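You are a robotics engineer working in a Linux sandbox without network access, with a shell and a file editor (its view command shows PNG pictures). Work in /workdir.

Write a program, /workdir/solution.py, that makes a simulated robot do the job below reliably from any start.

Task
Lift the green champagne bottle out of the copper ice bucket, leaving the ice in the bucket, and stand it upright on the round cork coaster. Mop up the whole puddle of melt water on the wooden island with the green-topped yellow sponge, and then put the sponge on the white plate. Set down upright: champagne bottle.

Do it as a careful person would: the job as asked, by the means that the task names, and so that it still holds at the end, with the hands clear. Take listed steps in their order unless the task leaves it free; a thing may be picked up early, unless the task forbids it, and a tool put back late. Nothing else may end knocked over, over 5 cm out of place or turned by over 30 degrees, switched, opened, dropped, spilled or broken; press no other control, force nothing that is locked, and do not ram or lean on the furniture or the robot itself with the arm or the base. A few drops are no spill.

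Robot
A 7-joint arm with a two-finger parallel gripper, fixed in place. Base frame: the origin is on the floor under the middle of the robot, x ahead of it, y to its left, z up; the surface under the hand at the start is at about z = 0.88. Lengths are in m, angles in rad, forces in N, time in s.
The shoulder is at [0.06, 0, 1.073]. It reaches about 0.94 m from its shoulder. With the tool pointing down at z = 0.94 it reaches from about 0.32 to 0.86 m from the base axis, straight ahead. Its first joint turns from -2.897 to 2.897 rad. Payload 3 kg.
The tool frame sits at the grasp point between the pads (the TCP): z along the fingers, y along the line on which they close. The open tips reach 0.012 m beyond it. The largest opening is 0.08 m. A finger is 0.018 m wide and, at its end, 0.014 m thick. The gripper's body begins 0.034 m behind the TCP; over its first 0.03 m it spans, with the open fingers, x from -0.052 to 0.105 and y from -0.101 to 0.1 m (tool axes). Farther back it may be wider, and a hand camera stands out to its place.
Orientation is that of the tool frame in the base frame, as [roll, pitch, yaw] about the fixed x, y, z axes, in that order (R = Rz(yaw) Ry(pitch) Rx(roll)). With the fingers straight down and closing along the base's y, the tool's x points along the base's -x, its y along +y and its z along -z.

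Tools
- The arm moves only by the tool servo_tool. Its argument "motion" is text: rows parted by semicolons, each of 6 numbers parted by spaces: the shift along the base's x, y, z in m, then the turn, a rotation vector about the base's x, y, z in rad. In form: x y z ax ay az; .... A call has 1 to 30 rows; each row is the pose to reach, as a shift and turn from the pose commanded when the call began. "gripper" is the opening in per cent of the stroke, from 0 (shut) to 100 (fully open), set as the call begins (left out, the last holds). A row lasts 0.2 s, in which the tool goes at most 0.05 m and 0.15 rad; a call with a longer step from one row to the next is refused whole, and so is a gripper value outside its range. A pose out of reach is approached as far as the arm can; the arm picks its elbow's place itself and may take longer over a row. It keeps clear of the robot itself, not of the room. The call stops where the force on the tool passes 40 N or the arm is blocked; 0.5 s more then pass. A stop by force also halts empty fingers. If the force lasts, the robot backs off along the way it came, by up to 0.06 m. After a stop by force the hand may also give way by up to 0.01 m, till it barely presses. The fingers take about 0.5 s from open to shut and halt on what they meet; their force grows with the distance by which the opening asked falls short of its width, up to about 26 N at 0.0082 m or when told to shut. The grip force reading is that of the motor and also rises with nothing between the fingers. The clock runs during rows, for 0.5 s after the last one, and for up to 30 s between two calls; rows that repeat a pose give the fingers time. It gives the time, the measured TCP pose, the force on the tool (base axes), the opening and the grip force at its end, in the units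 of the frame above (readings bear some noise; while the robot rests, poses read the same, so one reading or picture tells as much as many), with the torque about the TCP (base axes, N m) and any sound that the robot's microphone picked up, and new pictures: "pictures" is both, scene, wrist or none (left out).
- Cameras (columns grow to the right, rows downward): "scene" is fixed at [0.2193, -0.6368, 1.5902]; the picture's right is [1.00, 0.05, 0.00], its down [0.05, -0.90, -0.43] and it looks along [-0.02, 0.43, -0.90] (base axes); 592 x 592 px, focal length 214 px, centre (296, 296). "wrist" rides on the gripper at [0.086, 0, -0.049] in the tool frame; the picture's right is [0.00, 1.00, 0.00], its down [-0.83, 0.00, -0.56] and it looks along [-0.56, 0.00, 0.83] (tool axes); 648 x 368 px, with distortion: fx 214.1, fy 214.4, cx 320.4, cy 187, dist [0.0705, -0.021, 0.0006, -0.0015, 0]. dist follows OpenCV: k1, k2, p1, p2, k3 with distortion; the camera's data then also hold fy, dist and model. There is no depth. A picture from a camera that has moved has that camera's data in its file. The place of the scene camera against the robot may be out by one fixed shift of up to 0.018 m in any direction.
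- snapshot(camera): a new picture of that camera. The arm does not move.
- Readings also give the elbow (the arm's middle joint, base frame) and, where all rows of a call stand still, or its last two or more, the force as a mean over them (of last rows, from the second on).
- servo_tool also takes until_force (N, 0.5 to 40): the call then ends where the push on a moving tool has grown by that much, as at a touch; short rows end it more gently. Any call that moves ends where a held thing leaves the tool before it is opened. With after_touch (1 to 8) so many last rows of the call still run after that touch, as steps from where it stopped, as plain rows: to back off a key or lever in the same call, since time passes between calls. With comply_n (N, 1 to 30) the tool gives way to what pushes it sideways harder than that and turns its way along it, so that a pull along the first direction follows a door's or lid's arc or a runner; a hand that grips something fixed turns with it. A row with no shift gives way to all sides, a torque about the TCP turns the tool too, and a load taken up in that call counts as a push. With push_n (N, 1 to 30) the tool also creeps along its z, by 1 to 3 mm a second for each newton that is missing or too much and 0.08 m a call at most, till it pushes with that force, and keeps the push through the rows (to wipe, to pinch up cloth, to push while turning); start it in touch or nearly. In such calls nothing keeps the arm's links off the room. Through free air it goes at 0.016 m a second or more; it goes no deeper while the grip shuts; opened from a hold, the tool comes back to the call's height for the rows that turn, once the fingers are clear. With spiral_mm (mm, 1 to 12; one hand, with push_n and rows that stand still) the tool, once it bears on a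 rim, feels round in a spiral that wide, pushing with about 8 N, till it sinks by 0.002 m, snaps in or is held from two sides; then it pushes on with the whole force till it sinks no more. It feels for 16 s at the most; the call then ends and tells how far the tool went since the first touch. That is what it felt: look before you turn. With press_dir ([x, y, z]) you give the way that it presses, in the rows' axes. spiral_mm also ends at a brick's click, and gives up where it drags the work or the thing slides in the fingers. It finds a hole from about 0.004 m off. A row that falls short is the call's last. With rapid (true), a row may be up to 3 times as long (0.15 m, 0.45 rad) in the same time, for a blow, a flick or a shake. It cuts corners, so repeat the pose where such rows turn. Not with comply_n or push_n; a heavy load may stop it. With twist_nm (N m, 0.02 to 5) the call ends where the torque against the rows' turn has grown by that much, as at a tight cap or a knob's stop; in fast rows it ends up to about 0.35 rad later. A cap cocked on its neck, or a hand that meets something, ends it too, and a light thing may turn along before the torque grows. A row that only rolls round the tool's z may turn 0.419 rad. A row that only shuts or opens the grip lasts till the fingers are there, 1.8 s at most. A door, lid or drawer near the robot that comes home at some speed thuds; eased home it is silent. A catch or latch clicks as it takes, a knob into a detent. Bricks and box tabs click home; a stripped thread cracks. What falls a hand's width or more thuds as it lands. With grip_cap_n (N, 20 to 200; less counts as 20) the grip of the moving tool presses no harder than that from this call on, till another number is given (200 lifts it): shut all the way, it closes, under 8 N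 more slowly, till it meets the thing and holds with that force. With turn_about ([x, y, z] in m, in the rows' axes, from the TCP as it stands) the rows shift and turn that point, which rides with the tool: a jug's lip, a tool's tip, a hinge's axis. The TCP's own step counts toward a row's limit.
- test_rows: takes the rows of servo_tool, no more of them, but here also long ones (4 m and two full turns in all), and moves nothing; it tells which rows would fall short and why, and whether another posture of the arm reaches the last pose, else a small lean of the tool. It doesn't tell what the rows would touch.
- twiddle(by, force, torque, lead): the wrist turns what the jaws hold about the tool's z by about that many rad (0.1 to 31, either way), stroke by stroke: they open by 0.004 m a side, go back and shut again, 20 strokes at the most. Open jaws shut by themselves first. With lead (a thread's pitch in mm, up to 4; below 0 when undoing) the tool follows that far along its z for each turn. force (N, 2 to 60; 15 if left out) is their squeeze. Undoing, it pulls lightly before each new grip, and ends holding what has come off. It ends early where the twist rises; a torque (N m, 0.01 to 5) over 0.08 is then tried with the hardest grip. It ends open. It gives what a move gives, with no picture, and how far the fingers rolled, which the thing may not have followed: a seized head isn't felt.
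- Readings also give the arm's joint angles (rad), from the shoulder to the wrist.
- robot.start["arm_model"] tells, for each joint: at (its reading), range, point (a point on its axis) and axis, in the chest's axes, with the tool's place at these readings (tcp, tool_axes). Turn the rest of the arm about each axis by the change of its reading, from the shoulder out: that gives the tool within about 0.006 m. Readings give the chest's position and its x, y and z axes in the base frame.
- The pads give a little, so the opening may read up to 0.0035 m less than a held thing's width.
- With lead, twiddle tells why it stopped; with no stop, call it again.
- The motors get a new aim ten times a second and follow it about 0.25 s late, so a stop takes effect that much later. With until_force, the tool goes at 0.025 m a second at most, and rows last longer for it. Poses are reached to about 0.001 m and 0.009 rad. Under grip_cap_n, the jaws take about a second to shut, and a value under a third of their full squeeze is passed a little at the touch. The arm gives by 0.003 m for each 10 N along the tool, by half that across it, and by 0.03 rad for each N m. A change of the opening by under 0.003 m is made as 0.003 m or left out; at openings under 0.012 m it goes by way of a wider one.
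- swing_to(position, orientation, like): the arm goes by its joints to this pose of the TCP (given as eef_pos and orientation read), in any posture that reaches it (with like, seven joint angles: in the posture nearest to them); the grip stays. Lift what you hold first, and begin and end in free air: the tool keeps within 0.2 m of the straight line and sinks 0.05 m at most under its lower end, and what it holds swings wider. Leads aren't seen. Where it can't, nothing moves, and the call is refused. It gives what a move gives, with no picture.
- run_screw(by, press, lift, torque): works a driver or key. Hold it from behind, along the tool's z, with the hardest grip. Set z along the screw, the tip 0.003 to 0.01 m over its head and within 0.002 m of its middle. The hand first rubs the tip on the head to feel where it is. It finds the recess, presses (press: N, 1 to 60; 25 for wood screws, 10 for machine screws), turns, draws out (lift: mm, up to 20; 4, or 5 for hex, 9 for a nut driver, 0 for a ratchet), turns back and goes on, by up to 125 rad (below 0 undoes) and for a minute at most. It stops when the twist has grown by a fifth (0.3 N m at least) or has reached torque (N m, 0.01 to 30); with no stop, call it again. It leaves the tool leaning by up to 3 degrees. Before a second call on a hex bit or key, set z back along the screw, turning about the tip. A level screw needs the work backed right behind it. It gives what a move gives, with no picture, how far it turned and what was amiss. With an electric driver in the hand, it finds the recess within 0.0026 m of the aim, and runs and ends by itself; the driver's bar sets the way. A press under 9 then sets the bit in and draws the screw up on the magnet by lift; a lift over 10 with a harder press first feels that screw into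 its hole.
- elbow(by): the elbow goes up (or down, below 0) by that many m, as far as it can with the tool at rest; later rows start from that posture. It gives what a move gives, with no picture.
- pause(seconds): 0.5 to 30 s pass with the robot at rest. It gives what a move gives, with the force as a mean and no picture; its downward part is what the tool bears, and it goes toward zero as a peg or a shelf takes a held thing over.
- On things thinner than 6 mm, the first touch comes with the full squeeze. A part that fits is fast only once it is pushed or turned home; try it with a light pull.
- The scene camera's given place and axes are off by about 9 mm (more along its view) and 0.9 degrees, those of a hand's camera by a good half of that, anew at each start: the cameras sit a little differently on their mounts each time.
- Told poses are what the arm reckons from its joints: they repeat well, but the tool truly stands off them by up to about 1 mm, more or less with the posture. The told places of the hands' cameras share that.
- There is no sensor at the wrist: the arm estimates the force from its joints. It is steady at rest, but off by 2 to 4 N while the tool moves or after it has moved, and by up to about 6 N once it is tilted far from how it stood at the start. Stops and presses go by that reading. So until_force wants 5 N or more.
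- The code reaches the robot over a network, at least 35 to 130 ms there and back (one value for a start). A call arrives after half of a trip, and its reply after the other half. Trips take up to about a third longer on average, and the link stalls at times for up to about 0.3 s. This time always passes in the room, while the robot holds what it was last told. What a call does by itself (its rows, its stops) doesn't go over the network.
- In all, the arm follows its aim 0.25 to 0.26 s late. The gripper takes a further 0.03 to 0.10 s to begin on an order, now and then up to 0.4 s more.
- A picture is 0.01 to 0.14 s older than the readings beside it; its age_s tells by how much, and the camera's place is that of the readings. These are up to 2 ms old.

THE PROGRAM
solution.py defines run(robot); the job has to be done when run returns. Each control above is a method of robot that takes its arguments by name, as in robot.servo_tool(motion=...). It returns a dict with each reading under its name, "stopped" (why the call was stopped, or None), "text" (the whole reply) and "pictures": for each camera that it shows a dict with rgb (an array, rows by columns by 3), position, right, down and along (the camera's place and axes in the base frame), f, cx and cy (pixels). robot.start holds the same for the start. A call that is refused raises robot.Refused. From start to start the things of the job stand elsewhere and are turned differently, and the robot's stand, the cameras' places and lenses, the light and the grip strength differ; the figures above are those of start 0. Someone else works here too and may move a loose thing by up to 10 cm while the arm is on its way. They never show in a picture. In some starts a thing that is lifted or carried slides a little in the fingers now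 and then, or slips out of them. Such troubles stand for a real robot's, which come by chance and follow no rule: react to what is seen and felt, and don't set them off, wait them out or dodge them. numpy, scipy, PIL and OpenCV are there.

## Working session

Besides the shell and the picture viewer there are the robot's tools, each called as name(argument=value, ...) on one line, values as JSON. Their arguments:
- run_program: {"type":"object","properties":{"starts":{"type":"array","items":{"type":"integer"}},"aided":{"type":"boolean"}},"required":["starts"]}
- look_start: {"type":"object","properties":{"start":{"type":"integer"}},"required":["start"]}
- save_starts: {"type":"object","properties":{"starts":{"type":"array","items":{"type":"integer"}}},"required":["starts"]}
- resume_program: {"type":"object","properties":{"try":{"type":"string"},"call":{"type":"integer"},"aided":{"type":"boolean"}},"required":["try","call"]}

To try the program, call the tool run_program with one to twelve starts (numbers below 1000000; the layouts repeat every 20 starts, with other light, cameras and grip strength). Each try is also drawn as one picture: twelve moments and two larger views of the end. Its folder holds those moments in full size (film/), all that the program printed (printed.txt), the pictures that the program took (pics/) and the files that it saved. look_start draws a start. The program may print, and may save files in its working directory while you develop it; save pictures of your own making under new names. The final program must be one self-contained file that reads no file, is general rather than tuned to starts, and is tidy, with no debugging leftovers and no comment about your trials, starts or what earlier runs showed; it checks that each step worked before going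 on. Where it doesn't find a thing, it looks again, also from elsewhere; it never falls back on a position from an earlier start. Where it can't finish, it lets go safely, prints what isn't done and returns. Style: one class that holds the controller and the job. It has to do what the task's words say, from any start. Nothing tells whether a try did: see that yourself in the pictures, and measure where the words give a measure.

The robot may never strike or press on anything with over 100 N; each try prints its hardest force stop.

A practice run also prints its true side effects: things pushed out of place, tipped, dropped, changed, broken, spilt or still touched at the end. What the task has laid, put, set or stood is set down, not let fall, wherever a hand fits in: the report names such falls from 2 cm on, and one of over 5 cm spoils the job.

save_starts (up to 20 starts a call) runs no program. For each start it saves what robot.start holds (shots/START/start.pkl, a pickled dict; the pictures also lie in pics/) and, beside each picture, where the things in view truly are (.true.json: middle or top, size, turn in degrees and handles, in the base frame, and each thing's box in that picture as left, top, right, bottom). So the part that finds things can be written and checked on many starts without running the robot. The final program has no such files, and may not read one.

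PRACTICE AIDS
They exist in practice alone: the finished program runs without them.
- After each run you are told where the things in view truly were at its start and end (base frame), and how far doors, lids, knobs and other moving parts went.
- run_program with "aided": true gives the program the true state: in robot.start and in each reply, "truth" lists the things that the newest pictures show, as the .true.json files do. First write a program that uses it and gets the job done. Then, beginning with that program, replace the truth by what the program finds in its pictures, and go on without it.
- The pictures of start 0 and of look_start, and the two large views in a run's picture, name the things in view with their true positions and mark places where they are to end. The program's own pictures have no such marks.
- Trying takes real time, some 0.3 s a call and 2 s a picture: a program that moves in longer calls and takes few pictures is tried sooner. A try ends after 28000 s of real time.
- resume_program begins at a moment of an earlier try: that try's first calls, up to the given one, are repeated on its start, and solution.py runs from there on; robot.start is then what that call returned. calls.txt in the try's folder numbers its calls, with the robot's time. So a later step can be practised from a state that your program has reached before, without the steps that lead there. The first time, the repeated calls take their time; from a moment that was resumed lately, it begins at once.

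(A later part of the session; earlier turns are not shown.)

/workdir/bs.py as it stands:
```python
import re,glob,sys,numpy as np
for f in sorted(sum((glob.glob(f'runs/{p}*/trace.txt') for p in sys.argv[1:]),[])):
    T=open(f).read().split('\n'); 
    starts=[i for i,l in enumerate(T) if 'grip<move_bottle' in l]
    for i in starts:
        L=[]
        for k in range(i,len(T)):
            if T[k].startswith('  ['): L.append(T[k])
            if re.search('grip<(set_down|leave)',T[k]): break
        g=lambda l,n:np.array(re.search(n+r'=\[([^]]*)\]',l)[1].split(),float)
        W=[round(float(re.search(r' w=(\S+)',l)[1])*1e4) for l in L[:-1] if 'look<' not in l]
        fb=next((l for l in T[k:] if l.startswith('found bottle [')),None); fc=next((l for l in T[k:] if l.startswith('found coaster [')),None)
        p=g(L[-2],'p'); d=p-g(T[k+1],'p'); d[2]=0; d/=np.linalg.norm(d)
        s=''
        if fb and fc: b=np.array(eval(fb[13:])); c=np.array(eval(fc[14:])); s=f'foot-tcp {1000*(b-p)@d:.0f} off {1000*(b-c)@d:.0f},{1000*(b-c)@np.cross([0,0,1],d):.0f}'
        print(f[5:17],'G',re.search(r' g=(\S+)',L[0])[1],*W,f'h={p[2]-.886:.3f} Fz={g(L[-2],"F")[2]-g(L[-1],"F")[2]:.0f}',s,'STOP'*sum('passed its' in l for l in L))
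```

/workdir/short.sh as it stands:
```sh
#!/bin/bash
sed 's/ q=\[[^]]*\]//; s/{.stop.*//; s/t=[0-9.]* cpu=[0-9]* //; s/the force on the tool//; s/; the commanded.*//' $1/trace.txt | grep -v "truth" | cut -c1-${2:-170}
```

View /workdir/pics/a.png

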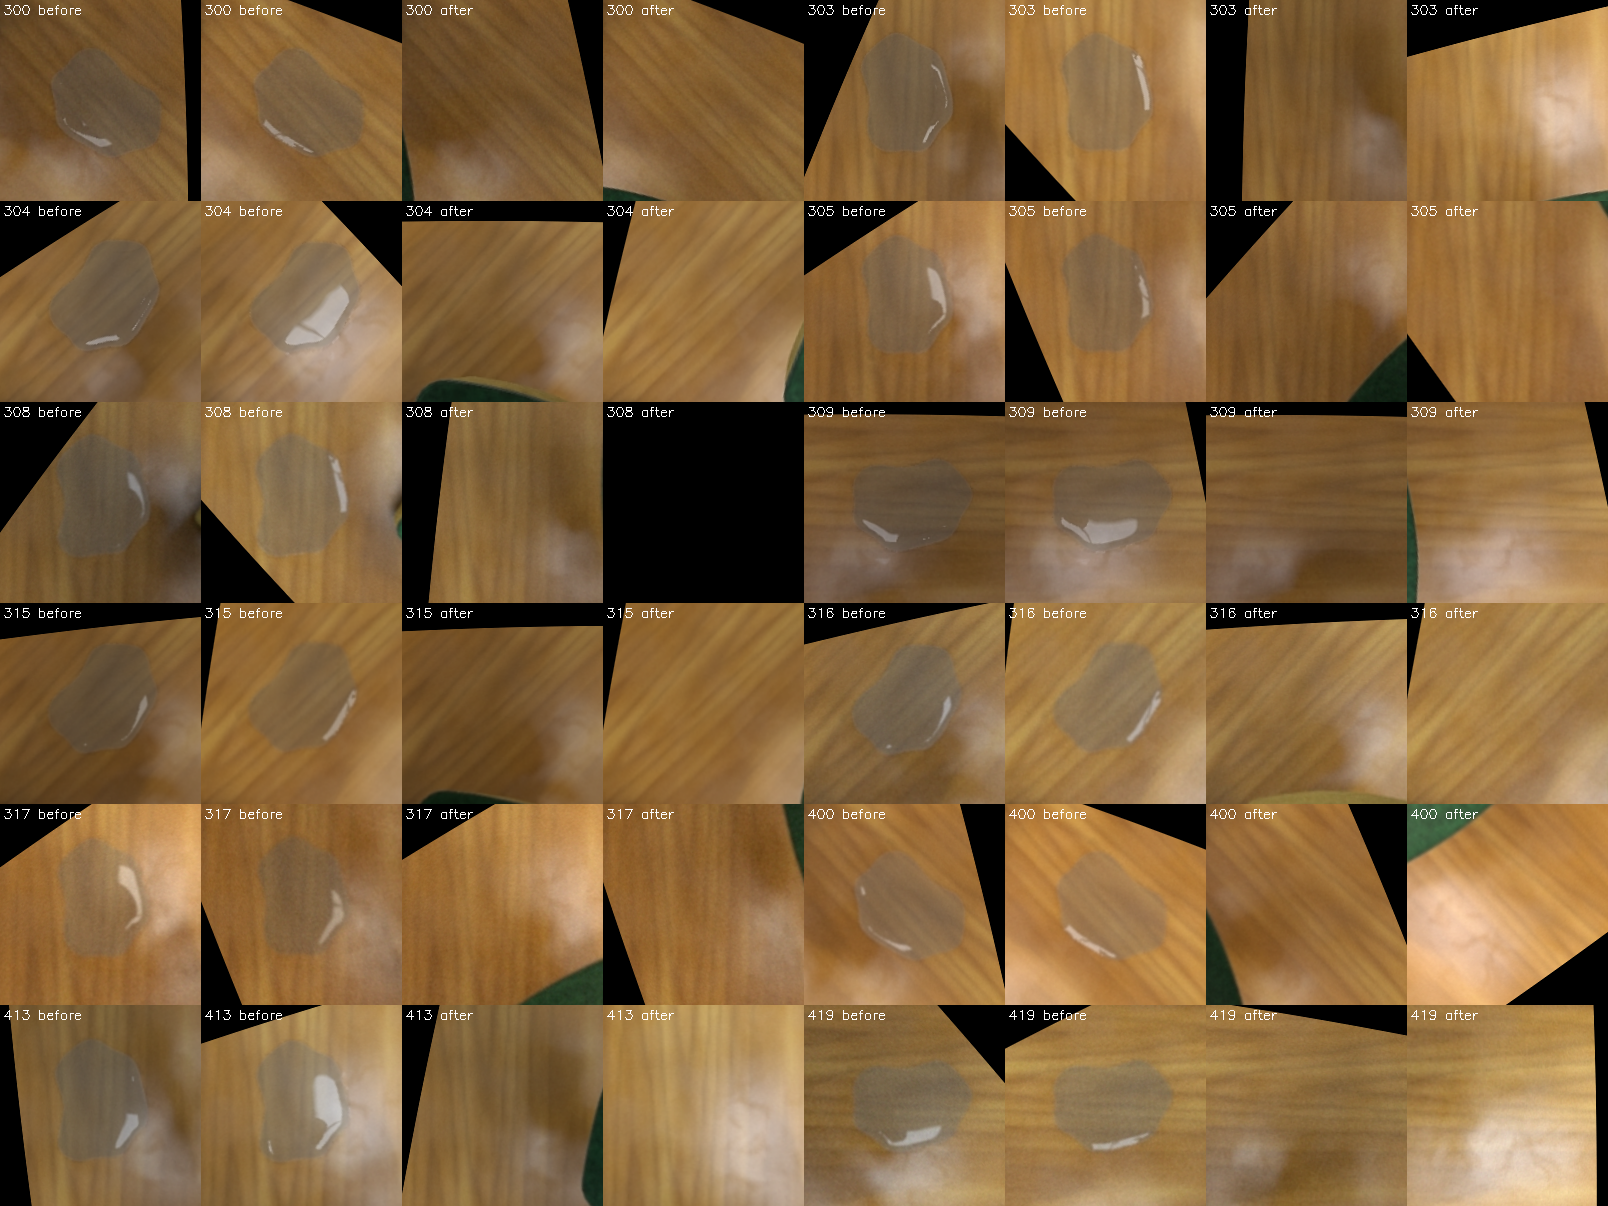

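run_program(starts=[401,402,403,406,407,408,409,411,412,414,415,418])

```text
start 401: the program ran to its end; ended at 252 s after 106 calls; force stops 0; side effects: none; picture: runs/034_start401/film.png
truly, at the start (base frame, m): champagne bottle middle [0.467, 0.128, 1.12], turned 135.0 degrees; coaster middle [0.136, 0.36, 0.883], turned -137.0 degrees; sponge middle [0.371, 0.808, 0.896]; side plate middle [0.669, 0.643, 0.89], turned -36.0 degrees; champagne flute middle [0.132, 0.506, 1.023], turned 135.0 degrees; champagne flute middle [0.159, 0.621, 1.023], turned 135.0 degrees
truly, at the end (base frame, m): champagne bottle middle [0.149, 0.358, 1.036], turned -157.0 degrees; coaster middle [0.137, 0.36, 0.883], turned -137.0 degrees; sponge middle [0.657, 0.624, 0.903]; side plate middle [0.669, 0.643, 0.89], turned -36.0 degrees; fringed hand towel middle [0.604, 0.331, 0.893], its own corners [[0.791, 0.288, 0.882], [0.788, 0.284, 0.886], [0.775, 0.283, 0.894], [0.777, 0.284, 0.898]], 15% lying open; right bucket ring handle middle [0.391, 0.218, 1.033], turned to 0.1 degrees (shut 0.0, open 150.0); foil cutter middle [0.221, 0.43, 0.886], turned -65.0 degrees; champagne flute middle [0.159, 0.621, 1.023], turned 135.0 degrees
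truly, parts that move: right bucket ring handle turns from 0 (shut) to 150 (open) degrees: 0.1 at the start, 0.1 to 0.1 on the way, 0.1 at the end; left bucket ring handle turns from 0 (shut) to 150 (open) degrees: -0.1 at the start, -0.1 to -0.1 on the way, -0.1 at the end; foil cutter jaw turns from 0 (shut) to 22 (open) degrees: -0 at the start, -0 to -0 on the way, -0 at the end
All done.

start 402: the program ran to its end; ended at 263 s after 107 calls; force stops 0; side effects: none; picture: runs/034_start402/film.png
truly, at the start (base frame, m): champagne bottle middle [0.64, 0.37, 1.12], turned -180.0 degrees; coaster middle [0.373, 0.317, 0.883], turned 128.0 degrees; sponge middle [0.267, 0.678, 0.896]; side plate middle [0.172, 0.896, 0.89], turned 79.0 degrees; foil hood middle [0.639, 0.376, 1.273], turned -180.0 degrees; right bucket ring handle middle [0.522, 0.38, 1.033], turned to 0.1 degrees (shut 0.0, open 150.0); copper ice bucket middle [0.643, 0.372, 0.993], turned 176.0 degrees; champagne flute middle [0.135, 0.401, 1.023], turned -180.0 degrees
truly, at the end (base frame, m): champagne bottle middle [0.372, 0.32, 1.036], turned 177.0 degrees; coaster middle [0.373, 0.317, 0.883], turned 128.0 degrees; sponge middle [0.172, 0.879, 0.902]; side plate middle [0.172, 0.896, 0.89], turned 79.0 degrees; champagne flute middle [0.073, 0.502, 1.023], turned -180.0 degrees; champagne flute middle [0.135, 0.401, 1.023], turned -180.0 degrees; foil cutter middle [0.252, 0.41, 0.886], turned -20.0 degrees
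truly, parts that move: right bucket ring handle turns from 0 (shut) to 150 (open) degrees: 0.1 at the start, 0.1 to 0.1 on the way, 0.1 at the end; left bucket ring handle turns from 0 (shut) to 150 (open) degrees: -0.1 at the start, -0.1 to -0.1 on the way, -0.1 at the end; foil cutter jaw turns from 0 (shut) to 22 (open) degrees: -0 at the start, -0 to -0 on the way, -0 at the end
All done.

start 403: the program ran to its end; ended at 325 s after 149 calls; force stops 0; side effects: none; picture: runs/034_start403/film.png
truly, at the start (base frame, m): champagne bottle middle [0.54, 0.37, 1.12], turned 180.0 degrees; coaster middle [0.317, 0.36, 0.883], turned -45.0 degrees; sponge middle [0.035, 0.654, 0.896]; side plate middle [0.014, 0.873, 0.89], turned 16.0 degrees; champagne flute middle [0.036, 0.401, 1.023], turned 180.0 degrees; right bucket ring handle middle [0.422, 0.38, 1.033], turned to 0.1 degrees (shut 0.0, open 150.0); foil hood middle [0.539, 0.375, 1.273], turned 180.0 degrees; champagne flute middle [-0.026, 0.502, 1.023], turned 180.0 degrees; foil cutter jaw middle [0.138, 0.384, 0.886], turned to -0.0 degrees (shut 0.0, open 22.0); foil cutter middle [0.152, 0.41, 0.886], turned -20.0 degrees; ice cube middle [0.478, 0.36, 0.948], turned -79.0 degrees; ice cube middle [0.487, 0.404, 0.944], turned -115.0 degrees; ice cube middle [0.501, 0.328, 0.948], turned -79.0 degrees
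truly, at the end (base frame, m): champagne bottle middle [0.319, 0.362, 1.036], turned -177.0 degrees; coaster middle [0.318, 0.36, 0.883], turned -45.0 degrees; sponge middle [0.029, 0.862, 0.902]; side plate middle [0.014, 0.873, 0.89], turned 16.0 degrees; champagne flute middle [-0.026, 0.502, 1.023], turned 180.0 degrees; champagne flute middle [0.036, 0.401, 1.023], turned 180.0 degrees; foil cutter middle [0.152, 0.41, 0.886], turned -20.0 degrees
truly, parts that move: right bucket ring handle turns from 0 (shut) to 150 (open) degrees: 0.1 at the start, 0.1 to 0.1 on the way, 0.1 at the end; foil cutter jaw turns from 0 (shut) to 22 (open) degrees: -0 at the start, -0 to -0 on the way, -0 at the end
All done.

start 406: the program ran to its end; ended at 255 s after 100 calls; force stops 0; side effects: none; picture: runs/034_start406/film.png
truly, at the start (base frame, m): champagne bottle middle [0.59, 0.37, 1.12], turned -180.0 degrees; coaster middle [0.346, 0.395, 0.883], turned -147.0 degrees; sponge middle [0.156, 0.582, 0.896]; side plate middle [0.164, 0.795, 0.89], turned -142.0 degrees; champagne flute middle [0.085, 0.401, 1.023], turned -180.0 degrees; champagne flute middle [0.023, 0.502, 1.023], turned -180.0 degrees; foil hood middle [0.589, 0.376, 1.273], turned -180.0 degrees; right bucket ring handle middle [0.472, 0.38, 1.033], turned to 0.1 degrees (shut 0.0, open 150.0)
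truly, at the end (base frame, m): champagne bottle middle [0.345, 0.396, 1.036], turned 175.0 degrees; coaster middle [0.346, 0.395, 0.883], turned -147.0 degrees; sponge middle [0.161, 0.79, 0.902]; side plate middle [0.164, 0.795, 0.89], turned -142.0 degrees; champagne flute middle [0.023, 0.502, 1.023], turned -180.0 degrees; fringed hand towel middle [0.543, 0.612, 0.893], its own corners [[0.706, 0.713, 0.882], [0.706, 0.708, 0.886], [0.698, 0.699, 0.894], [0.698, 0.7, 0.898]], 15% lying open; foil cutter middle [0.202, 0.41, 0.886], turned -20.0 degrees; champagne flute middle [0.085, 0.401, 1.023], turned -180.0 degrees; foil cutter jaw middle [0.188, 0.384, 0.886], turned to -0.0 degrees (shut 0.0, open 22.0); foil hood middle [0.344, 0.4, 1.189], turned 175.0 degrees; right bucket ring handle middle [0.472, 0.38, 1.033], turned to 0.1 degrees (shut 0.0, open 150.0)
truly, parts that move: right bucket ring handle turns from 0 (shut) to 150 (open) degrees: 0.1 at the start, 0.1 to 0.1 on the way, 0.1 at the end; foil cutter jaw turns from 0 (shut) to 22 (open) degrees: -0 at the start, -0 to -0 on the way, -0 at the end
All done.

start 407: the program ran to its end; ended at 237 s after 101 calls; force stops 0; side effects: none; picture: runs/034_start407/film.png
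truly, at the start (base frame, m): champagne bottle middle [0.37, -0.39, 1.12], turned 90.0 degrees; coaster middle [0.351, -0.163, 0.883], turned -16.0 degrees; sponge middle [0.647, 0.268, 0.896]; side plate middle [0.898, 0.121, 0.89], turned 45.0 degrees; foil hood middle [0.376, -0.389, 1.273], turned 90.0 degrees; right bucket ring handle middle [0.38, -0.272, 1.033], turned to 0.1 degrees (shut 0.0, open 150.0); copper ice bucket middle [0.372, -0.393, 0.993], turned 86.0 degrees; ice cube middle [0.329, -0.351, 0.948], turned -169.0 degrees; ice cube middle [0.351, -0.383, 0.948], turned -170.0 degrees; ice cube middle [0.36, -0.328, 0.948], turned -169.0 degrees; ice cube middle [0.321, -0.427, 0.948], turned -170.0 degrees; ice cube middle [0.355, -0.418, 0.948], turned -170.0 degrees; ice cube middle [0.31, -0.391, 0.936], turned 99.0 degrees; ice cube middle [0.374, -0.457, 0.948], turned 125.0 degrees; ice cube middle [0.404, -0.337, 0.944], turned 155.0 degrees; ice cube middle [0.41, -0.446, 0.937], turned -55.0 degrees
truly, at the end (base frame, m): champagne bottle middle [0.349, -0.165, 1.036], turned 96.0 degrees; coaster middle [0.351, -0.163, 0.883], turned -16.0 degrees; sponge middle [0.876, 0.122, 0.903]; side plate middle [0.898, 0.121, 0.89], turned 45.0 degrees; champagne flute middle [0.502, 0.177, 1.023], turned 90.0 degrees; foil cutter middle [0.41, -0.002, 0.886], turned -110.0 degrees; champagne flute middle [0.401, 0.115, 1.023], turned 90.0 degrees; fringed hand towel middle [0.612, -0.343, 0.893], its own corners [[0.713, -0.506, 0.882], [0.708, -0.506, 0.886], [0.699, -0.498, 0.894], [0.7, -0.498, 0.898]], 15% lying open
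truly, parts that move: right bucket ring handle turns from 0 (shut) to 150 (open) degrees: 0.1 at the start, 0.1 to 0.1 on the way, 0.1 at the end; foil cutter jaw turns from 0 (shut) to 22 (open) degrees: -0 at the start, -0 to -0 on the way, -0 at the end; right island drawer slides from 0 (shut) to 330 (open) mm: 0 at the start, 0 to 0 on the way, 0 at the end; left island drawer slides from 0 (shut) to 330 (open) mm: 0 at the start, 0 to 0 on the way, 0 at the end
All done.

start 408: the program ran to its end; ended at 238 s after 108 calls; force stops 0; side effects: none; picture: runs/034_start408/film.png
truly, at the start (base frame, m): champagne bottle middle [0.54, 0.37, 1.12], turned -180.0 degrees; coaster middle [0.317, 0.388, 0.883], turned -156.0 degrees; sponge middle [0.242, 0.659, 0.896]; side plate middle [0.158, 0.875, 0.89], turned -155.0 degrees; foil hood middle [0.539, 0.376, 1.273], turned -180.0 degrees; right bucket ring handle middle [0.422, 0.38, 1.033], turned to 0.1 degrees (shut 0.0, open 150.0); copper ice bucket middle [0.543, 0.372, 0.993], turned 176.0 degrees
truly, at the end (base frame, m): sponge middle [0.157, 0.857, 0.902]; side plate middle [0.158, 0.875, 0.89], turned -155.0 degrees; champagne flute middle [-0.027, 0.502, 1.023], turned -180.0 degrees; fringed hand towel middle [0.493, 0.612, 0.893], its own corners [[0.656, 0.713, 0.882], [0.656, 0.708, 0.886], [0.648, 0.699, 0.894], [0.648, 0.7, 0.898]], 15% lying open; champagne flute middle [0.035, 0.401, 1.023], turned -180.0 degrees; foil cutter jaw middle [0.138, 0.384, 0.886], turned to -0.0 degrees (shut 0.0, open 22.0); foil hood middle [0.316, 0.395, 1.189], turned -171.0 degrees
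truly, parts that move: right bucket ring handle turns from 0 (shut) to 150 (open) degrees: 0.1 at the start, 0.1 to 0.1 on the way, 0.1 at the end; foil cutter jaw turns from 0 (shut) to 22 (open) degrees: -0 at the start, -0 to -0 on the way, -0 at the end
All done.

start 409: the program ran to its end; ended at 274 s after 114 calls; force stops 0; side effects: none; picture: runs/034_start409/film.png
truly, at the start (base frame, m): champagne bottle middle [0.42, -0.59, 1.12], turned 90.0 degrees; coaster middle [0.439, -0.309, 0.883], turned -174.0 degrees; sponge middle [0.672, 0.082, 0.896]; side plate middle [0.946, -0.137, 0.89], turned 56.0 degrees; champagne flute middle [0.552, -0.023, 1.023], turned 90.0 degrees; champagne flute middle [0.451, -0.085, 1.023], turned 90.0 degrees
truly, at the end (base frame, m): champagne bottle middle [0.438, -0.309, 1.036], turned 86.0 degrees; sponge middle [0.918, -0.127, 0.904]; side plate middle [0.946, -0.137, 0.89], turned 55.0 degrees; champagne flute middle [0.552, -0.023, 1.023], turned 90.0 degrees; champagne flute middle [0.451, -0.085, 1.023], turned 90.0 degrees
truly, parts that move: right bucket ring handle turns from 0 (shut) to 150 (open) degrees: 0.1 at the start, 0.1 to 0.1 on the way, 0.1 at the end; left bucket ring handle turns from 0 (shut) to 150 (open) degrees: -0.1 at the start, -0.1 to -0.1 on the way, -0.1 at the end; foil cutter jaw turns from 0 (shut) to 22 (open) degrees: -0 at the start, -0 to -0 on the way, -0 at the end; right island drawer slides from 0 (shut) to 330 (open) mm: 0 at the start, 0 to 0 on the way, 0 at the end; left island drawer slides from 0 (shut) to 330 (open) mm: 0 at the start, 0 to 0 on the way, 0 at the end
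All done.

start 411: the program ran to its end; ended at 277 s after 113 calls; force stops 0; side effects: none; picture: runs/034_start411/film.png
truly, at the start (base frame, m): champagne bottle middle [0.37, -0.39, 1.12], turned 90.0 degrees; coaster middle [0.411, -0.152, 0.883], turned 171.0 degrees; sponge middle [0.802, 0.128, 0.896]; side plate middle [0.922, -0.104, 0.89], turned 61.0 degrees; champagne flute middle [0.401, 0.115, 1.023], turned 90.0 degrees; champagne flute middle [0.502, 0.177, 1.023], turned 90.0 degrees; foil cutter jaw middle [0.384, 0.012, 0.886], turned to -0.0 degrees (shut 0.0, open 22.0); foil cutter middle [0.41, -0.002, 0.886], turned -110.0 degrees; right bucket ring handle middle [0.38, -0.272, 1.033], turned to 0.1 degrees (shut 0.0, open 150.0)
truly, at the end (base frame, m): champagne bottle middle [0.407, -0.148, 1.036], turned 73.0 degrees; coaster middle [0.411, -0.152, 0.883], turned 171.0 degrees; sponge middle [0.887, -0.099, 0.905]; side plate middle [0.922, -0.104, 0.89], turned 61.0 degrees; fringed hand towel middle [0.612, -0.343, 0.893], its own corners [[0.713, -0.506, 0.882], [0.708, -0.506, 0.886], [0.699, -0.498, 0.894], [0.7, -0.498, 0.898]], 15% lying open; champagne flute middle [0.502, 0.177, 1.023], turned 90.0 degrees; foil cutter middle [0.41, -0.002, 0.886], turned -110.0 degrees
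truly, parts that move: foil cutter jaw turns from 0 (shut) to 22 (open) degrees: -0 at the start, -0 to -0 on the way, -0 at the end; right bucket ring handle turns from 0 (shut) to 150 (open) degrees: 0.1 at the start, 0.1 to 0.1 on the way, 0.1 at the end; right island drawer slides from 0 (shut) to 330 (open) mm: 0 at the start, 0 to 0 on the way, 0 at the end; left island drawer slides from 0 (shut) to 330 (open) mm: 0 at the start, 0 to 0 on the way, 0 at the end
All done.

start 412: the program ran to its end; ended at 267 s after 111 calls; force stops 0; side effects: none; picture: runs/034_start412/film.png
truly, at the start (base frame, m): champagne bottle middle [0.64, 0.42, 1.12], turned -180.0 degrees; coaster middle [0.407, 0.418, 0.883], turned 31.0 degrees; sponge middle [0.172, 0.651, 0.896]; side plate middle [0.097, 0.91, 0.89], turned 103.0 degrees; foil hood middle [0.639, 0.426, 1.273], turned -180.0 degrees; right bucket ring handle middle [0.522, 0.43, 1.033], turned to 0.1 degrees (shut 0.0, open 150.0); ice cube middle [0.601, 0.379, 0.948], turned -79.0 degrees; champagne flute middle [0.135, 0.451, 1.023], turned -180.0 degrees; ice cube middle [0.578, 0.41, 0.948], turned -79.0 degrees; copper ice bucket middle [0.643, 0.422, 0.993], turned 176.0 degrees; ice cube middle [0.641, 0.36, 0.936], turned -171.0 degrees
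truly, at the end (base frame, m): champagne bottle middle [0.409, 0.421, 1.036], turned 176.0 degrees; coaster middle [0.407, 0.418, 0.883], turned 31.0 degrees; sponge middle [0.085, 0.897, 0.902]; side plate middle [0.097, 0.91, 0.89], turned 103.0 degrees; champagne flute middle [0.073, 0.552, 1.023], turned -180.0 degrees; champagne flute middle [0.135, 0.451, 1.023], turned -180.0 degrees; foil cutter middle [0.252, 0.46, 0.886], turned -20.0 degrees
truly, parts that move: right bucket ring handle turns from 0 (shut) to 150 (open) degrees: 0.1 at the start, 0.1 to 0.1 on the way, 0.1 at the end; foil cutter jaw turns from 0 (shut) to 22 (open) degrees: -0 at the start, -0 to -0 on the way, -0 at the end
All done.

start 414: the program ran to its end; ended at 259 s after 99 calls; force stops 0; side effects: none; picture: runs/034_start414/film.png
truly, at the start (base frame, m): champagne bottle middle [0.715, -0.12, 1.12], turned 135.0 degrees; coaster middle [0.436, 0.085, 0.883], turned 43.0 degrees; sponge middle [0.561, 0.487, 0.896]; side plate middle [0.73, 0.606, 0.89], turned 117.0 degrees; champagne flute middle [0.379, 0.258, 1.023], turned 135.0 degrees; champagne flute middle [0.407, 0.374, 1.023], turned 135.0 degrees
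truly, at the end (base frame, m): champagne bottle middle [0.435, 0.086, 1.036], turned 135.0 degrees; coaster middle [0.436, 0.085, 0.883], turned 43.0 degrees; sponge middle [0.698, 0.598, 0.905]; side plate middle [0.73, 0.606, 0.89], turned 117.0 degrees; champagne flute middle [0.407, 0.374, 1.023], turned 135.0 degrees; champagne flute middle [0.379, 0.258, 1.023], turned 135.0 degrees
truly, parts that move: right bucket ring handle turns from 0 (shut) to 150 (open) degrees: 0.1 at the start, 0.1 to 0.1 on the way, 0.1 at the end; left bucket ring handle turns from 0 (shut) to 150 (open) degrees: -0.1 at the start, -0.1 to -0.1 on the way, -0.1 at the end; foil cutter jaw turns from 0 (shut) to 22 (open) degrees: -0 at the start, -0 to -0 on the way, -0 at the end; right island drawer slides from 0 (shut) to 330 (open) mm: 0 at the start, 0 to 0 on the way, 0 at the end
All done.

start 415: the program ran to its end; ended at 247 s after 114 calls; force stops 0; side effects: none; picture: runs/034_start415/film.png
truly, at the start (base frame, m): champagne bottle middle [0.679, -0.155, 1.12], turned 135.0 degrees; coaster middle [0.45, -0.028, 0.883], turned -103.0 degrees; sponge middle [0.433, 0.46, 0.896]; side plate middle [0.701, 0.482, 0.89], turned -160.0 degrees; champagne flute middle [0.344, 0.223, 1.023], turned 135.0 degrees; champagne flute middle [0.371, 0.338, 1.023], turned 135.0 degrees
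truly, at the end (base frame, m): champagne bottle middle [0.449, -0.027, 1.036], turned 133.0 degrees; coaster middle [0.45, -0.028, 0.883], turned -103.0 degrees; sponge middle [0.705, 0.476, 0.902]; side plate middle [0.701, 0.482, 0.89], turned -160.0 degrees; champagne flute middle [0.371, 0.338, 1.023], turned 135.0 degrees; fringed hand towel middle [0.817, 0.048, 0.893], its own corners [[1.003, 0.005, 0.882], [1.0, 0.002, 0.886], [0.987, 0.001, 0.894], [0.989, 0.001, 0.898]], 15% lying open; foil cutter middle [0.433, 0.147, 0.886], turned -65.0 degrees; champagne flute middle [0.344, 0.223, 1.023], turned 135.0 degrees; foil cutter jaw middle [0.404, 0.138, 0.886], turned to -0.0 degrees (shut 0.0, open 22.0)
truly, parts that move: right bucket ring handle turns from 0 (shut) to 150 (open) degrees: 0.1 at the start, 0.1 to 0.1 on the way, 0.1 at the end; left bucket ring handle turns from 0 (shut) to 150 (open) degrees: -0.1 at the start, -0.1 to -0.1 on the way, -0.1 at the end; foil cutter jaw turns from 0 (shut) to 22 (open) degrees: -0 at the start, -0 to -0 on the way, -0 at the end
All done.

start 418: the program ran to its end; ended at 271 s after 111 calls; force stops 0; side effects: none; picture: runs/034_start418/film.png
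truly, at the start (base frame, m): champagne bottle middle [0.64, 0.37, 1.12], turned -180.0 degrees; coaster middle [0.412, 0.375, 0.883], turned 108.0 degrees; sponge middle [0.008, 0.735, 0.896]; side plate middle [0.236, 0.885, 0.89], turned -171.0 degrees; foil hood middle [0.639, 0.376, 1.273], turned -180.0 degrees; champagne flute middle [0.135, 0.401, 1.023], turned -180.0 degrees; right bucket ring handle middle [0.522, 0.38, 1.033], turned to 0.1 degrees (shut 0.0, open 150.0); champagne flute middle [0.073, 0.502, 1.023], turned -180.0 degrees
truly, at the end (base frame, m): champagne bottle middle [0.413, 0.38, 1.036], turned 169.0 degrees; coaster middle [0.412, 0.375, 0.883], turned 108.0 degrees; sponge middle [0.228, 0.871, 0.902]; side plate middle [0.236, 0.885, 0.89], turned -171.0 degrees; champagne flute middle [0.073, 0.502, 1.023], turned -180.0 degrees; foil cutter middle [0.252, 0.41, 0.886], turned -20.0 degrees; champagne flute middle [0.135, 0.401, 1.023], turned -180.0 degrees; fringed hand towel middle [0.593, 0.612, 0.893], its own corners [[0.756, 0.713, 0.882], [0.756, 0.708, 0.886], [0.748, 0.699, 0.894], [0.748, 0.7, 0.898]], 15% lying open; foil cutter jaw middle [0.238, 0.384, 0.886], turned to -0.0 degrees (shut 0.0, open 22.0)
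truly, parts that move: right bucket ring handle turns from 0 (shut) to 150 (open) degrees: 0.1 at the start, 0.1 to 0.1 on the way, 0.1 at the end; foil cutter jaw turns from 0 (shut) to 22 (open) degrees: -0 at the start, -0 to -0 on the way, -0 at the end
All done.
```

```bash
cd /workdir; cp -r src src_bak034; python summ.py 034; python bs.py 034; ./short.sh runs/034_start401 150 | grep -E "move_bottle|reach|set_down|leave_b|coaster|found bottle|bottle seen" | grep -v swing; ./short.sh runs/034_start403 150 | grep -E "move_bottle|reach|set_down|leave_b|coaster|found bottle|bottle seen"| grep -v swing
```

```text
401 G29.9 358 330 314 312 | room (0.029, 101) enter 0.026 | surveys 2 drops ['453', '0'] share 1.0 1.0 1.0 1.0 1.0 1.0 1.0 | All done.
402 G23.0 353 337 324 | room (0.015, 99) enter 0.011 | surveys 2 drops ['825', '0'] share 1.0 1.0 1.0 1.0 1.0 1.0 1.0 | All done.
403 G41.8 354 352 350 337 322 311 | room (0.026, 142) enter 0.024 | surveys 3 drops ['776', '0'] share 1.0 1.0 1.0 1.0 1.0 1.0 1.0 | All done.
406 G22.4 339 334 333 318 | room (0.023, 72) enter 0.021 | surveys 2 drops ['786', '0'] share 1.0 1.0 1.0 1.0 1.0 1.0 1.0 | All done.
407 G22.0 351 340 320 322 320 | room (0.018, 96) enter 0.017 | surveys 2 drops ['1125', '0'] share 1.0 1.0 1.0 1.0 1.0 1.0 1.0 | All done.
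408 G41.0 336 312 | room (0.022, 66) enter 0.024 | surveys 2 drops ['907', '0'] share 1.0 1.0 1.0 1.0 1.0 1.0 1.0 | All done.
409 G28.9 348 339 307 306 299 294 293 | room (0.015, 90) enter 0.015 | surveys 2 drops ['667', '0'] share 1.0 1.0 1.0 1.0 1.0 1.0 1.0 | All done.
411 G29.4 356 327 310 | room (0.0, 108) enter 0.003 | surveys 2 drops ['852', '0'] share 1.0 0.88 0.88 0.88 0.88 0.88 0.88 | All done.
412 G29.4 343 336 325 | room (0.024, 69) enter 0.016 | surveys 2 drops ['674', '0'] share 1.0 1.0 1.0 1.0 1.0 1.0 1.0 | All done.
414 G28.7 357 342 336 333 | room (0.021, 72) enter 0.019 | surveys 2 drops ['629', '0'] share 1.0 1.0 1.0 1.0 1.0 1.0 1.0 [59]glide:stopped in row 2: the held thing left the tool; the commande | All done.
415 G35.9 350 337 300 | room (0.03, 72) enter 0.026 | surveys 2 drops ['737', '0'] share 1.0 1.0 1.0 1.0 1.0 1.0 1.0 | All done.
418 G30.2 345 335 320 | room (0.023, 104) enter 0.023 | surveys 2 drops ['649', '0'] share 1.0 1.0 1.0 1.0 1.0 1.0 1.0 | All done.
034_start401 G 29.9 358 330 323 316 316 315 314 312 312 312 312 h=0.244 Fz=1  
034_start402 G 23.0 353 338 338 338 338 338 338 324 324 324 h=0.228 Fz=-2  
034_start403 G 41.8 354 352 352 352 350 350 350 350 350 350 350 350 h=0.332 Fz=2 foot-tcp -6 off 212,-66 
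034_start403 G 41.5 338 322 322 322 322 311 311 311 311 311 311 311 311 h=0.234 Fz=-3  
034_start406 G 22.4 339 334 333 333 333 333 333 318 318 h=0.230 Fz=0  
034_start407 G 22.0 351 340 339 321 321 321 321 321 321 322 322 321 h=0.230 Fz=1 foot-tcp -15 off 6,1 
034_start408 G 41.0 336 336 320 312 312 312 312 312 312 312 312 312 312 h=0.234 Fz=4  
034_start409 G 28.9 348 339 339 307 307 307 306 306 306 306 306 306 306 306 306 306 306 299 294 293 h=0.245 Fz=6  
034_start411 G 29.4 356 327 310 310 310 310 310 310 310 310 310 310 310 310 310 310 310 310 310 310 310 310 h=0.239 Fz=-0 foot-tcp -5 off 5,-6 
034_start412 G 29.4 343 336 336 336 336 336 336 326 326 326 326 h=0.228 Fz=1  
034_start414 G 28.7 357 342 342 336 336 336 336 336 333 h=0.232 Fz=-2  
034_start415 G 35.9 350 338 315 312 312 300 300 300 300 300 300 300 300 300 300 300 300 300 300 300 300 300 300 h=0.241 Fz=-5 foot-tcp -6 off -2,2 
034_start418 G 30.2 345 335 335 335 320 320 320 320 320 320 320 320 320 h=0.230 Fz=-3  
found bottle [0.468, 0.129, 0.97]
found coaster [0.137, 0.36, 0.886]
  [19] look<move_bottle p=[0.4885 0.0467 1.2237] F=[4.4 -1.7 1.7] w=0.0799 g=0.0 room=0.083  
  [20] look<move_bottle p=[0.4885 0.0467 1.2237] F=[4.3 -1.8 1.7] w=0.0799 g=0.0 room=0.083  
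bottle seen [0.46769424 0.12593305 0.97      ]
  [21] glide<move_bottle p=[0.4633 0.1459 1.1944] F=[5.8 -4.0 1.5] w=0.0799 g=0.0 room=0.034  
  [22] grip<move_bottle p=[0.4631 0.1464 1.1944] F=[4.6 -3.4 4.6] w=0.0358 g=29.9 room=0.034  
  [23] glide<move_bottle p=[0.473 0.1079 1.221] F=[5.6 -1.7 -15.5] w=0.033 g=29.8 room=0.047  
  [24] glide<reach p=[0.4734 0.1073 1.3878] F=[4.6 -2.1 -14.9] w=0.0323 g=29.7 room=0.120  
  [25] glide<reach p=[0.2331 0.298 1.3899] F=[3.7 -0.6 -17.5] w=0.0316 g=30.2 room=0.099  
  [26] glide<reach p=[0.1587 0.3577 1.3903] F=[2.6 -1.1 -17.1] w=0.0316 g=30.1 room=0.098  
  [27] glide<reach p=[0.1586 0.3581 1.1783] F=[3.0 -0.6 -16.6] w=0.0315 g=30.1 room=0.052  
  [28] glide<reach p=[0.1592 0.3574 1.134] F=[2.1 -0.6 -8.9] w=0.0314 g=30.2 room=0.030  
  [29] look<follow_coaster p=[0.1592 0.3574 1.134] F=[2.1 -0.6 -8.3] w=0.0314 g=30.2 room=0.031  
scene coaster [0.15025094 0.35967077 0.886     ] None [0.1]
  [30] glide<set_down p=[0.1588 0.3573 1.1339] F=[1.4 -1.9 -0.7] w=0.0312 g=30.2 room=0.031  
  [31] glide<set_down p=[0.1346 0.3599 1.13] F=[2.7 -1.9 -10.2] w=0.0312 g=30.5 room=0.034 stopped in row 11:  changed by as much as was asked
  [32] set_down<move_bottle p=[0.1345 0.36 1.13] F=[2.3 -2.2 -8.7] w=0.0312 g=29.7 room=0.034  
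  [33] set_down<move_bottle p=[0.1344 0.3597 1.1299] F=[1.5 -2.8 -0.1] w=0.0312 g=29.8 room=0.034  
  [34] grip<leave_bottle p=[0.1345 0.3599 1.1296] F=[3.4 -1.5 -1.5] w=0.0798 g=0.0 room=0.035  
  [35] glide<leave_bottle p=[0.1697 0.3567 1.1292] F=[1.6 -0.9 -1.2] w=0.0798 g=0.1 room=0.035  
  [36] glide<leave_bottle p=[0.185 0.3553 1.2819] F=[1.9 -0.5 -1.2] w=0.0798 g=0.0 room=0.124  
found bottle [0.149, 0.359, 0.886]
found coaster None
found bottle [0.54, 0.371, 0.97]
found coaster [0.317, 0.361, 0.886]
  [20] look<move_bottle p=[0.4607 0.3405 1.2239] F=[-1.5 -1.6 1.4] w=0.08 g=0.1 room=0.079  
  [21] look<move_bottle p=[0.4607 0.3405 1.2239] F=[-1.6 -1.3 1.6] w=0.08 g=0.0 room=0.078  
bottle seen [0.53932005 0.36915149 0.97      ]
  [22] glide<move_bottle p=[0.5575 0.3768 1.1945] F=[-4.3 -1.4 3.9] w=0.08 g=0.0 room=0.034  
  [23] grip<move_bottle p=[0.5573 0.3771 1.1946] F=[-3.3 0.1 5.0] w=0.0354 g=41.8 room=0.034  
  [24] glide<move_bottle p=[0.5216 0.3629 1.2183] F=[-2.2 0.2 -8.8] w=0.0352 g=42.0 room=0.043  
  [25] glide<set_down p=[0.5204 0.3631 1.218] F=[-0.5 0.9 0.2] w=0.0352 g=41.7 room=0.043 stopped in row 6:  changed by as much as was asked
  [26] glide<set_down p=[0.5197 0.3629 1.2207] F=[-1.9 0.2 -14.5] w=0.0352 g=42.6 room=0.044  
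  [27] glide<set_down p=[0.5464 0.3727 1.2245] F=[-2.0 -2.4 -13.1] w=0.035 g=42.1 room=0.049  
  [28] set_down<move_bottle p=[0.5463 0.3728 1.2225] F=[-2.1 -3.2 -14.1] w=0.035 g=42.1 room=0.048  
  [29] set_down<move_bottle p=[0.5467 0.3733 1.2217] F=[-2.0 -2.5 -14.3] w=0.035 g=41.9 room=0.048  
  [30] set_down<move_bottle p=[0.5466 0.3734 1.22] F=[-1.8 -1.5 -13.5] w=0.035 g=41.7 room=0.048  
  [31] set_down<move_bottle p=[0.5464 0.373 1.219] F=[-2.3 -1.2 -14.7] w=0.035 g=42.4 room=0.048  
  [32] set_down<move_bottle p=[0.5464 0.3731 1.2188] F=[-2.5 -1.3 -9.9] w=0.035 g=42.2 room=0.048  
  [33] set_down<move_bottle p=[0.5461 0.3732 1.2186] F=[-3.2 -1.2 -4.4] w=0.035 g=41.6 room=0.048  
  [34] set_down<move_bottle p=[0.5461 0.3723 1.2183] F=[-4.4 -1.8 4.2] w=0.035 g=41.9 room=0.047  
  [35] grip<leave_bottle p=[0.5462 0.3729 1.2189] F=[-1.5 -0.3 2.0] w=0.0798 g=0.1 room=0.048  
  [36] glide<leave_bottle p=[0.5132 0.3604 1.2167] F=[-2.1 -0.7 2.6] w=0.0798 g=0.0 room=0.051  
  [37] glide<leave_bottle p=[0.4992 0.3542 1.3648] F=[-1.3 -1.0 2.6] w=0.0798 g=0.1 room=0.096  
found bottle [0.54, 0.371, 0.97]
found coaster [0.318, 0.361, 0.886]
  [58] look<move_bottle p=[0.4592 0.3461 1.2234] F=[-2.6 0.6 1.4] w=0.0798 g=0.1 room=0.086  
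  [59] look<move_bottle p=[0.4592 0.3461 1.2234] F=[-2.4 0.9 1.3] w=0.0798 g=0.0 room=0.086  
bottle seen [0.53892859 0.36900529 0.97      ]
  [60] glide<move_bottle p=[0.5572 0.3754 1.1948] F=[-3.9 -2.0 4.1] w=0.0798 g=0.0 room=0.035  
  [61] grip<move_bottle p=[0.5581 0.3753 1.1944] F=[-2.1 -1.0 4.2] w=0.0338 g=41.5 room=0.035  
  [62] glide<move_bottle p=[0.5201 0.3641 1.222] F=[-1.6 -1.9 -14.4] w=0.0322 g=41.9 room=0.048  
  [63] glide<reach p=[0.519 0.3631 1.3909] F=[-2.0 -0.3 -14.2] w=0.0322 g=42.7 room=0.100  
  [64] glide<reach p=[0.2965 0.3537 1.3918] F=[-0.5 -2.8 -13.1] w=0.0322 g=42.2 room=0.091  
  [65] glide<reach p=[0.2967 0.3541 1.175] F=[-1.3 -1.0 -13.0] w=0.0322 g=41.6 room=0.039  
  [66] glide<reach p=[0.2974 0.354 1.1294] F=[-0.9 -1.0 -12.5] w=0.0311 g=42.2 room=0.035  
  [67] look<follow_coaster p=[0.2974 0.354 1.1294] F=[-1.0 -1.0 -12.5] w=0.0311 g=41.9 room=0.035  
scene coaster None None [0.08, 0.32]
  [68] glide<set_down p=[0.297 0.3539 1.1336] F=[-1.5 -1.2 -15.1] w=0.0311 g=41.7 room=0.035  
  [69] glide<set_down p=[0.3353 0.3666 1.1242] F=[-1.8 -0.8 -13.4] w=0.0311 g=42.3 room=0.041  
  [70] set_down<move_bottle p=[0.3357 0.3669 1.1225] F=[-2.1 -1.0 -13.1] w=0.0311 g=42.0 room=0.041  
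  [71] set_down<move_bottle p=[0.3356 0.367 1.1211] F=[-1.9 -0.4 -14.0] w=0.0311 g=42.2 room=0.041  
  [72] set_down<move_bottle p=[0.3356 0.3669 1.1199] F=[-2.1 0.4 -13.9] w=0.0311 g=41.7 room=0.041  
  [73] set_down<move_bottle p=[0.3356 0.3671 1.1199] F=[-2.4 0.1 -8.4] w=0.0311 g=41.5 room=0.041  
  [74] set_down<move_bottle p=[0.3352 0.3671 1.1198] F=[-3.0 0.0 0.6] w=0.0311 g=41.9 room=0.041  
  [75] grip<leave_bottle p=[0.3341 0.367 1.1214] F=[-3.9 -0.1 4.0] w=0.0796 g=0.1 room=0.040  
  [76] glide<leave_bottle p=[0.3021 0.356 1.1213] F=[-0.7 -0.3 2.5] w=0.0796 g=0.0 room=0.038  
  [77] glide<leave_bottle p=[0.2878 0.3511 1.2812] F=[-0.8 -2.9 1.4] w=0.0796 g=0.0 room=0.063  
found bottle [0.32, 0.363, 0.886]
found coaster None
```

```bash
cd /workdir && python bs.py 027; python bs.py 023; for s in 409 415; do ./short.sh runs/034_start$s 150 | grep -E "move_bottle|reach|set_down|leave_b" | grep -vE "swing|look"; done
```

```text
027_start300 G 31.7 358 360 358 355 353 353 353 313 h=0.238 Fz=24 foot-tcp -23 off -17,0 
027_start303 G 33.4 335 353 353 346 338 338 338 292 284 284 h=0.247 Fz=0 foot-tcp -20 off -15,1 STOP
027_start304 G 41.7 348 343 343 343 343 343 325 325 325 h=0.228 Fz=-2  
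027_start305 G 29.0 340 337 337 337 337 337 326 326 326 326 h=0.228 Fz=-1  
027_start308 G 38.8 334 319 318 318 318 318 318 318 318 318 318 318 318 h=0.230 Fz=-0  
027_start309 G 23.1 359 343 343 343 335 324 321 h=0.240 Fz=11  
027_start313 G 38.7 356 346 346 346 346 346 346 346 346 h=0.228 Fz=2  
027_start315 G 35.4 343 338 338 317 317 317 317 317 317 317 317 317 317 h=0.231 Fz=5  
027_start316 G 30.1 355 339 339 339 339 339 339 339 339 h=0.229 Fz=1  
027_start317 G 21.1 359 307 307 307 285 278 266 h=0.260 Fz=6 foot-tcp -42 off -21,-0 
027_start317 G 21.3 344 326 326 322 322 322 322 322 322 322 322 322 h=0.229 Fz=1  
027_start318 G 27.3 360 350 319 319 319 319 319 273 270 h=0.256 Fz=-5 foot-tcp -34 off -16,-0 STOP
023_start201 G 31.7 361 341 341 341 341 341 341 341 341 341 h=0.228 Fz=2 foot-tcp -9 off 5,-0 
023_start202 G 23.8 350 337 337 337 337 337 326 326 326 h=0.229 Fz=-1  
023_start206 G 34.9 357 342 342 342 342 342 342 342 342 342 h=0.228 Fz=1 foot-tcp -9 off 1,-6 
023_start207 G 23.8 358 341 341 341 317 317 314 312 h=0.236 Fz=-1 foot-tcp -19 off 2,2 
023_start211 G 43.6 350 353 353 350 350 350 350 350 350 350 h=0.226 Fz=3 foot-tcp -11 off 3,1 
023_start212 G 39.0 336 333 333 333 333 333 322 322 322 322 h=0.228 Fz=-3  
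023_start214 G 38.0 355 363 292 285 281 281 281 281 281 281 278 h=0.262 Fz=0 foot-tcp -104 off -128,-327 
023_start214 G 37.8 355 340 340 340 340 340 340 340 340 340 h=0.227 Fz=-3  
023_start219 G 38.9 347 340 340 340 340 340 340 340 340 338 332 h=0.226 Fz=3 foot-tcp -9 off 5,2 
  [23] glide<move_bottle p=[0.44 -0.586 1.1945] F=[-2.9 0.9 4.0] w=0.08 g=0.1 room=0.034  
  [24] grip<move_bottle p=[0.4401 -0.586 1.1942] F=[-2.6 -0.5 2.4] w=0.0348 g=28.9 room=0.034  
  [25] glide<move_bottle p=[0.4006 -0.5946 1.2214] F=[-0.7 0.8 -13.9] w=0.0339 g=26.0 room=0.048  
  [26] glide<reach p=[0.4001 -0.5951 1.3868] F=[-0.1 0.0 -13.8] w=0.0339 g=25.7 room=0.113  
  [27] glide<reach p=[0.4198 -0.3125 1.3868] F=[-1.5 0.4 -13.5] w=0.0307 g=26.3 room=0.089  
  [28] glide<reach p=[0.4187 -0.3124 1.1823] F=[-0.8 0.7 -12.6] w=0.0307 g=26.3 room=0.072  
  [29] glide<reach p=[0.4172 -0.314 1.1355] F=[0.2 1.3 -13.4] w=0.0307 g=26.4 room=0.045  
  [31] glide<set_down p=[0.4177 -0.3128 1.136] F=[-0.7 1.3 -13.3] w=0.0306 g=26.3 room=0.046  
  [32] glide<set_down p=[0.4181 -0.3127 1.1427] F=[-0.3 0.4 -13.8] w=0.0306 g=26.5 room=0.050  
  [33] glide<set_down p=[0.4459 -0.3077 1.1428] F=[-1.1 0.1 -13.8] w=0.0306 g=26.3 room=0.050  
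  [34] set_down<move_bottle p=[0.4458 -0.3077 1.1409] F=[-0.2 0.9 -14.0] w=0.0306 g=25.8 room=0.048  
  [35] set_down<move_bottle p=[0.4458 -0.308 1.1402] F=[0.3 1.5 -14.2] w=0.0306 g=25.5 room=0.048  
  [36] set_down<move_bottle p=[0.4457 -0.3082 1.1383] F=[-0.2 0.1 -12.8] w=0.0306 g=26.5 room=0.046  
  [37] set_down<move_bottle p=[0.4459 -0.3071 1.1369] F=[-0.5 0.6 -12.7] w=0.0306 g=26.0 room=0.046  
  [38] set_down<move_bottle p=[0.4457 -0.3073 1.1354] F=[-1.0 1.2 -12.8] w=0.0306 g=26.1 room=0.045  
  [39] set_down<move_bottle p=[0.4456 -0.3075 1.1338] F=[-0.9 0.3 -12.7] w=0.0306 g=26.1 room=0.044  
  [40] set_down<move_bottle p=[0.4457 -0.308 1.1321] F=[-0.5 0.2 -13.1] w=0.0306 g=26.1 room=0.042  
  [41] set_down<move_bottle p=[0.4456 -0.3082 1.1312] F=[-1.4 0.4 -11.9] w=0.0306 g=26.1 room=0.042  
  [42] set_down<move_bottle p=[0.4469 -0.3073 1.1306] F=[0.9 1.8 -10.3] w=0.0299 g=24.1 room=0.041  
  [43] set_down<move_bottle p=[0.4468 -0.3075 1.131] F=[1.4 1.9 -1.4] w=0.0294 g=28.4 room=0.042  
  [44] set_down<move_bottle p=[0.4468 -0.3074 1.1309] F=[2.7 2.2 6.9] w=0.0293 g=28.6 room=0.042  
  [45] grip<leave_bottle p=[0.4471 -0.3076 1.1313] F=[0.5 1.0 0.4] w=0.08 g=0.0 room=0.042  
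  [46] glide<leave_bottle p=[0.4112 -0.3142 1.1286] F=[0.4 -0.3 2.0] w=0.08 g=0.1 room=0.046  
  [47] glide<leave_bottle p=[0.397 -0.3176 1.2805] F=[0.2 1.8 0.8] w=0.08 g=0.0 room=0.089  
  [22] glide<move_bottle p=[0.6901 -0.1386 1.1942] F=[3.4 0.7 4.2] w=0.0802 g=0.0 room=0.034  
  [23] grip<move_bottle p=[0.6902 -0.1386 1.194] F=[1.7 1.1 4.2] w=0.035 g=35.9 room=0.034  
  [24] glide<move_bottle p=[0.6701 -0.1738 1.2209] F=[4.3 1.8 -11.9] w=0.0338 g=35.8 room=0.047  
  [25] glide<reach p=[0.6687 -0.1731 1.3876] F=[3.1 2.0 -12.7] w=0.0315 g=35.9 room=0.116  
  [26] glide<reach p=[0.4374 -0.0447 1.3944] F=[5.3 0.8 -12.1] w=0.0312 g=35.6 room=0.048  
  [27] glide<reach p=[0.4379 -0.0463 1.18] F=[3.6 1.2 -11.7] w=0.0312 g=36.2 room=0.056  
  [28] glide<reach p=[0.4381 -0.046 1.1514] F=[3.5 2.0 -12.0] w=0.03 g=36.4 room=0.053 stopped in row 8:  changed by as much as was asked
  [29] glide<set_down p=[0.4367 -0.046 1.1383] F=[4.1 1.7 -11.9] w=0.03 g=36.3 room=0.052  
  [30] glide<set_down p=[0.4372 -0.0463 1.1457] F=[3.2 1.3 -11.7] w=0.03 g=35.8 room=0.053  
  [31] glide<set_down p=[0.4531 -0.0225 1.1457] F=[4.4 1.9 -10.8] w=0.03 g=35.8 room=0.052  
  [32] set_down<move_bottle p=[0.4534 -0.0223 1.1442] F=[4.4 0.9 -11.1] w=0.03 g=36.0 room=0.052  
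  [33] set_down<move_bottle p=[0.4534 -0.0224 1.1425] F=[5.2 1.3 -12.0] w=0.03 g=35.7 room=0.052  
  [34] set_down<move_bottle p=[0.453 -0.0221 1.1407] F=[3.3 0.7 -11.1] w=0.03 g=35.9 room=0.052  
  [35] set_down<move_bottle p=[0.4532 -0.0224 1.1398] F=[4.2 1.1 -12.5] w=0.03 g=36.3 room=0.052  
  [36] set_down<move_bottle p=[0.4532 -0.0225 1.1383] F=[4.5 1.8 -11.3] w=0.03 g=36.4 room=0.052  
  [37] set_down<move_bottle p=[0.4529 -0.0221 1.1369] F=[3.8 2.2 -11.6] w=0.03 g=36.3 room=0.052  
  [38] set_down<move_bottle p=[0.453 -0.0224 1.1356] F=[3.6 1.0 -11.3] w=0.03 g=35.8 room=0.052  
  [39] set_down<move_bottle p=[0.4533 -0.0226 1.1338] F=[4.8 1.5 -12.2] w=0.03 g=36.3 room=0.052  
  [40] set_down<move_bottle p=[0.4527 -0.0217 1.1321] F=[2.6 2.0 -10.8] w=0.03 g=36.1 room=0.051  
  [41] set_down<move_bottle p=[0.4526 -0.0218 1.1307] F=[3.7 0.9 -11.2] w=0.03 g=35.9 room=0.051  
  [42] set_down<move_bottle p=[0.4526 -0.0219 1.1291] F=[3.7 2.0 -12.5] w=0.03 g=35.9 room=0.050  
  [43] set_down<move_bottle p=[0.4529 -0.022 1.1276] F=[5.2 1.3 -12.2] w=0.03 g=35.9 room=0.050  
  [44] set_down<move_bottle p=[0.4531 -0.0218 1.1273] F=[4.5 1.8 -7.6] w=0.03 g=36.4 room=0.049  
  [45] set_down<move_bottle p=[0.4532 -0.0215 1.1272] F=[5.3 3.0 -0.7] w=0.03 g=36.5 room=0.049  
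  [46] grip<leave_bottle p=[0.4535 -0.0218 1.1272] F=[4.4 1.0 4.0] w=0.0794 g=0.1 room=0.049  
  [47] glide<leave_bottle p=[0.4342 -0.0522 1.1267] F=[3.9 1.5 2.9] w=0.0794 g=0.0 room=0.054  
  [48] glide<leave_bottle p=[0.4261 -0.0644 1.2813] F=[3.8 -0.5 3.6] w=0.0794 g=0.0 room=0.062  
```

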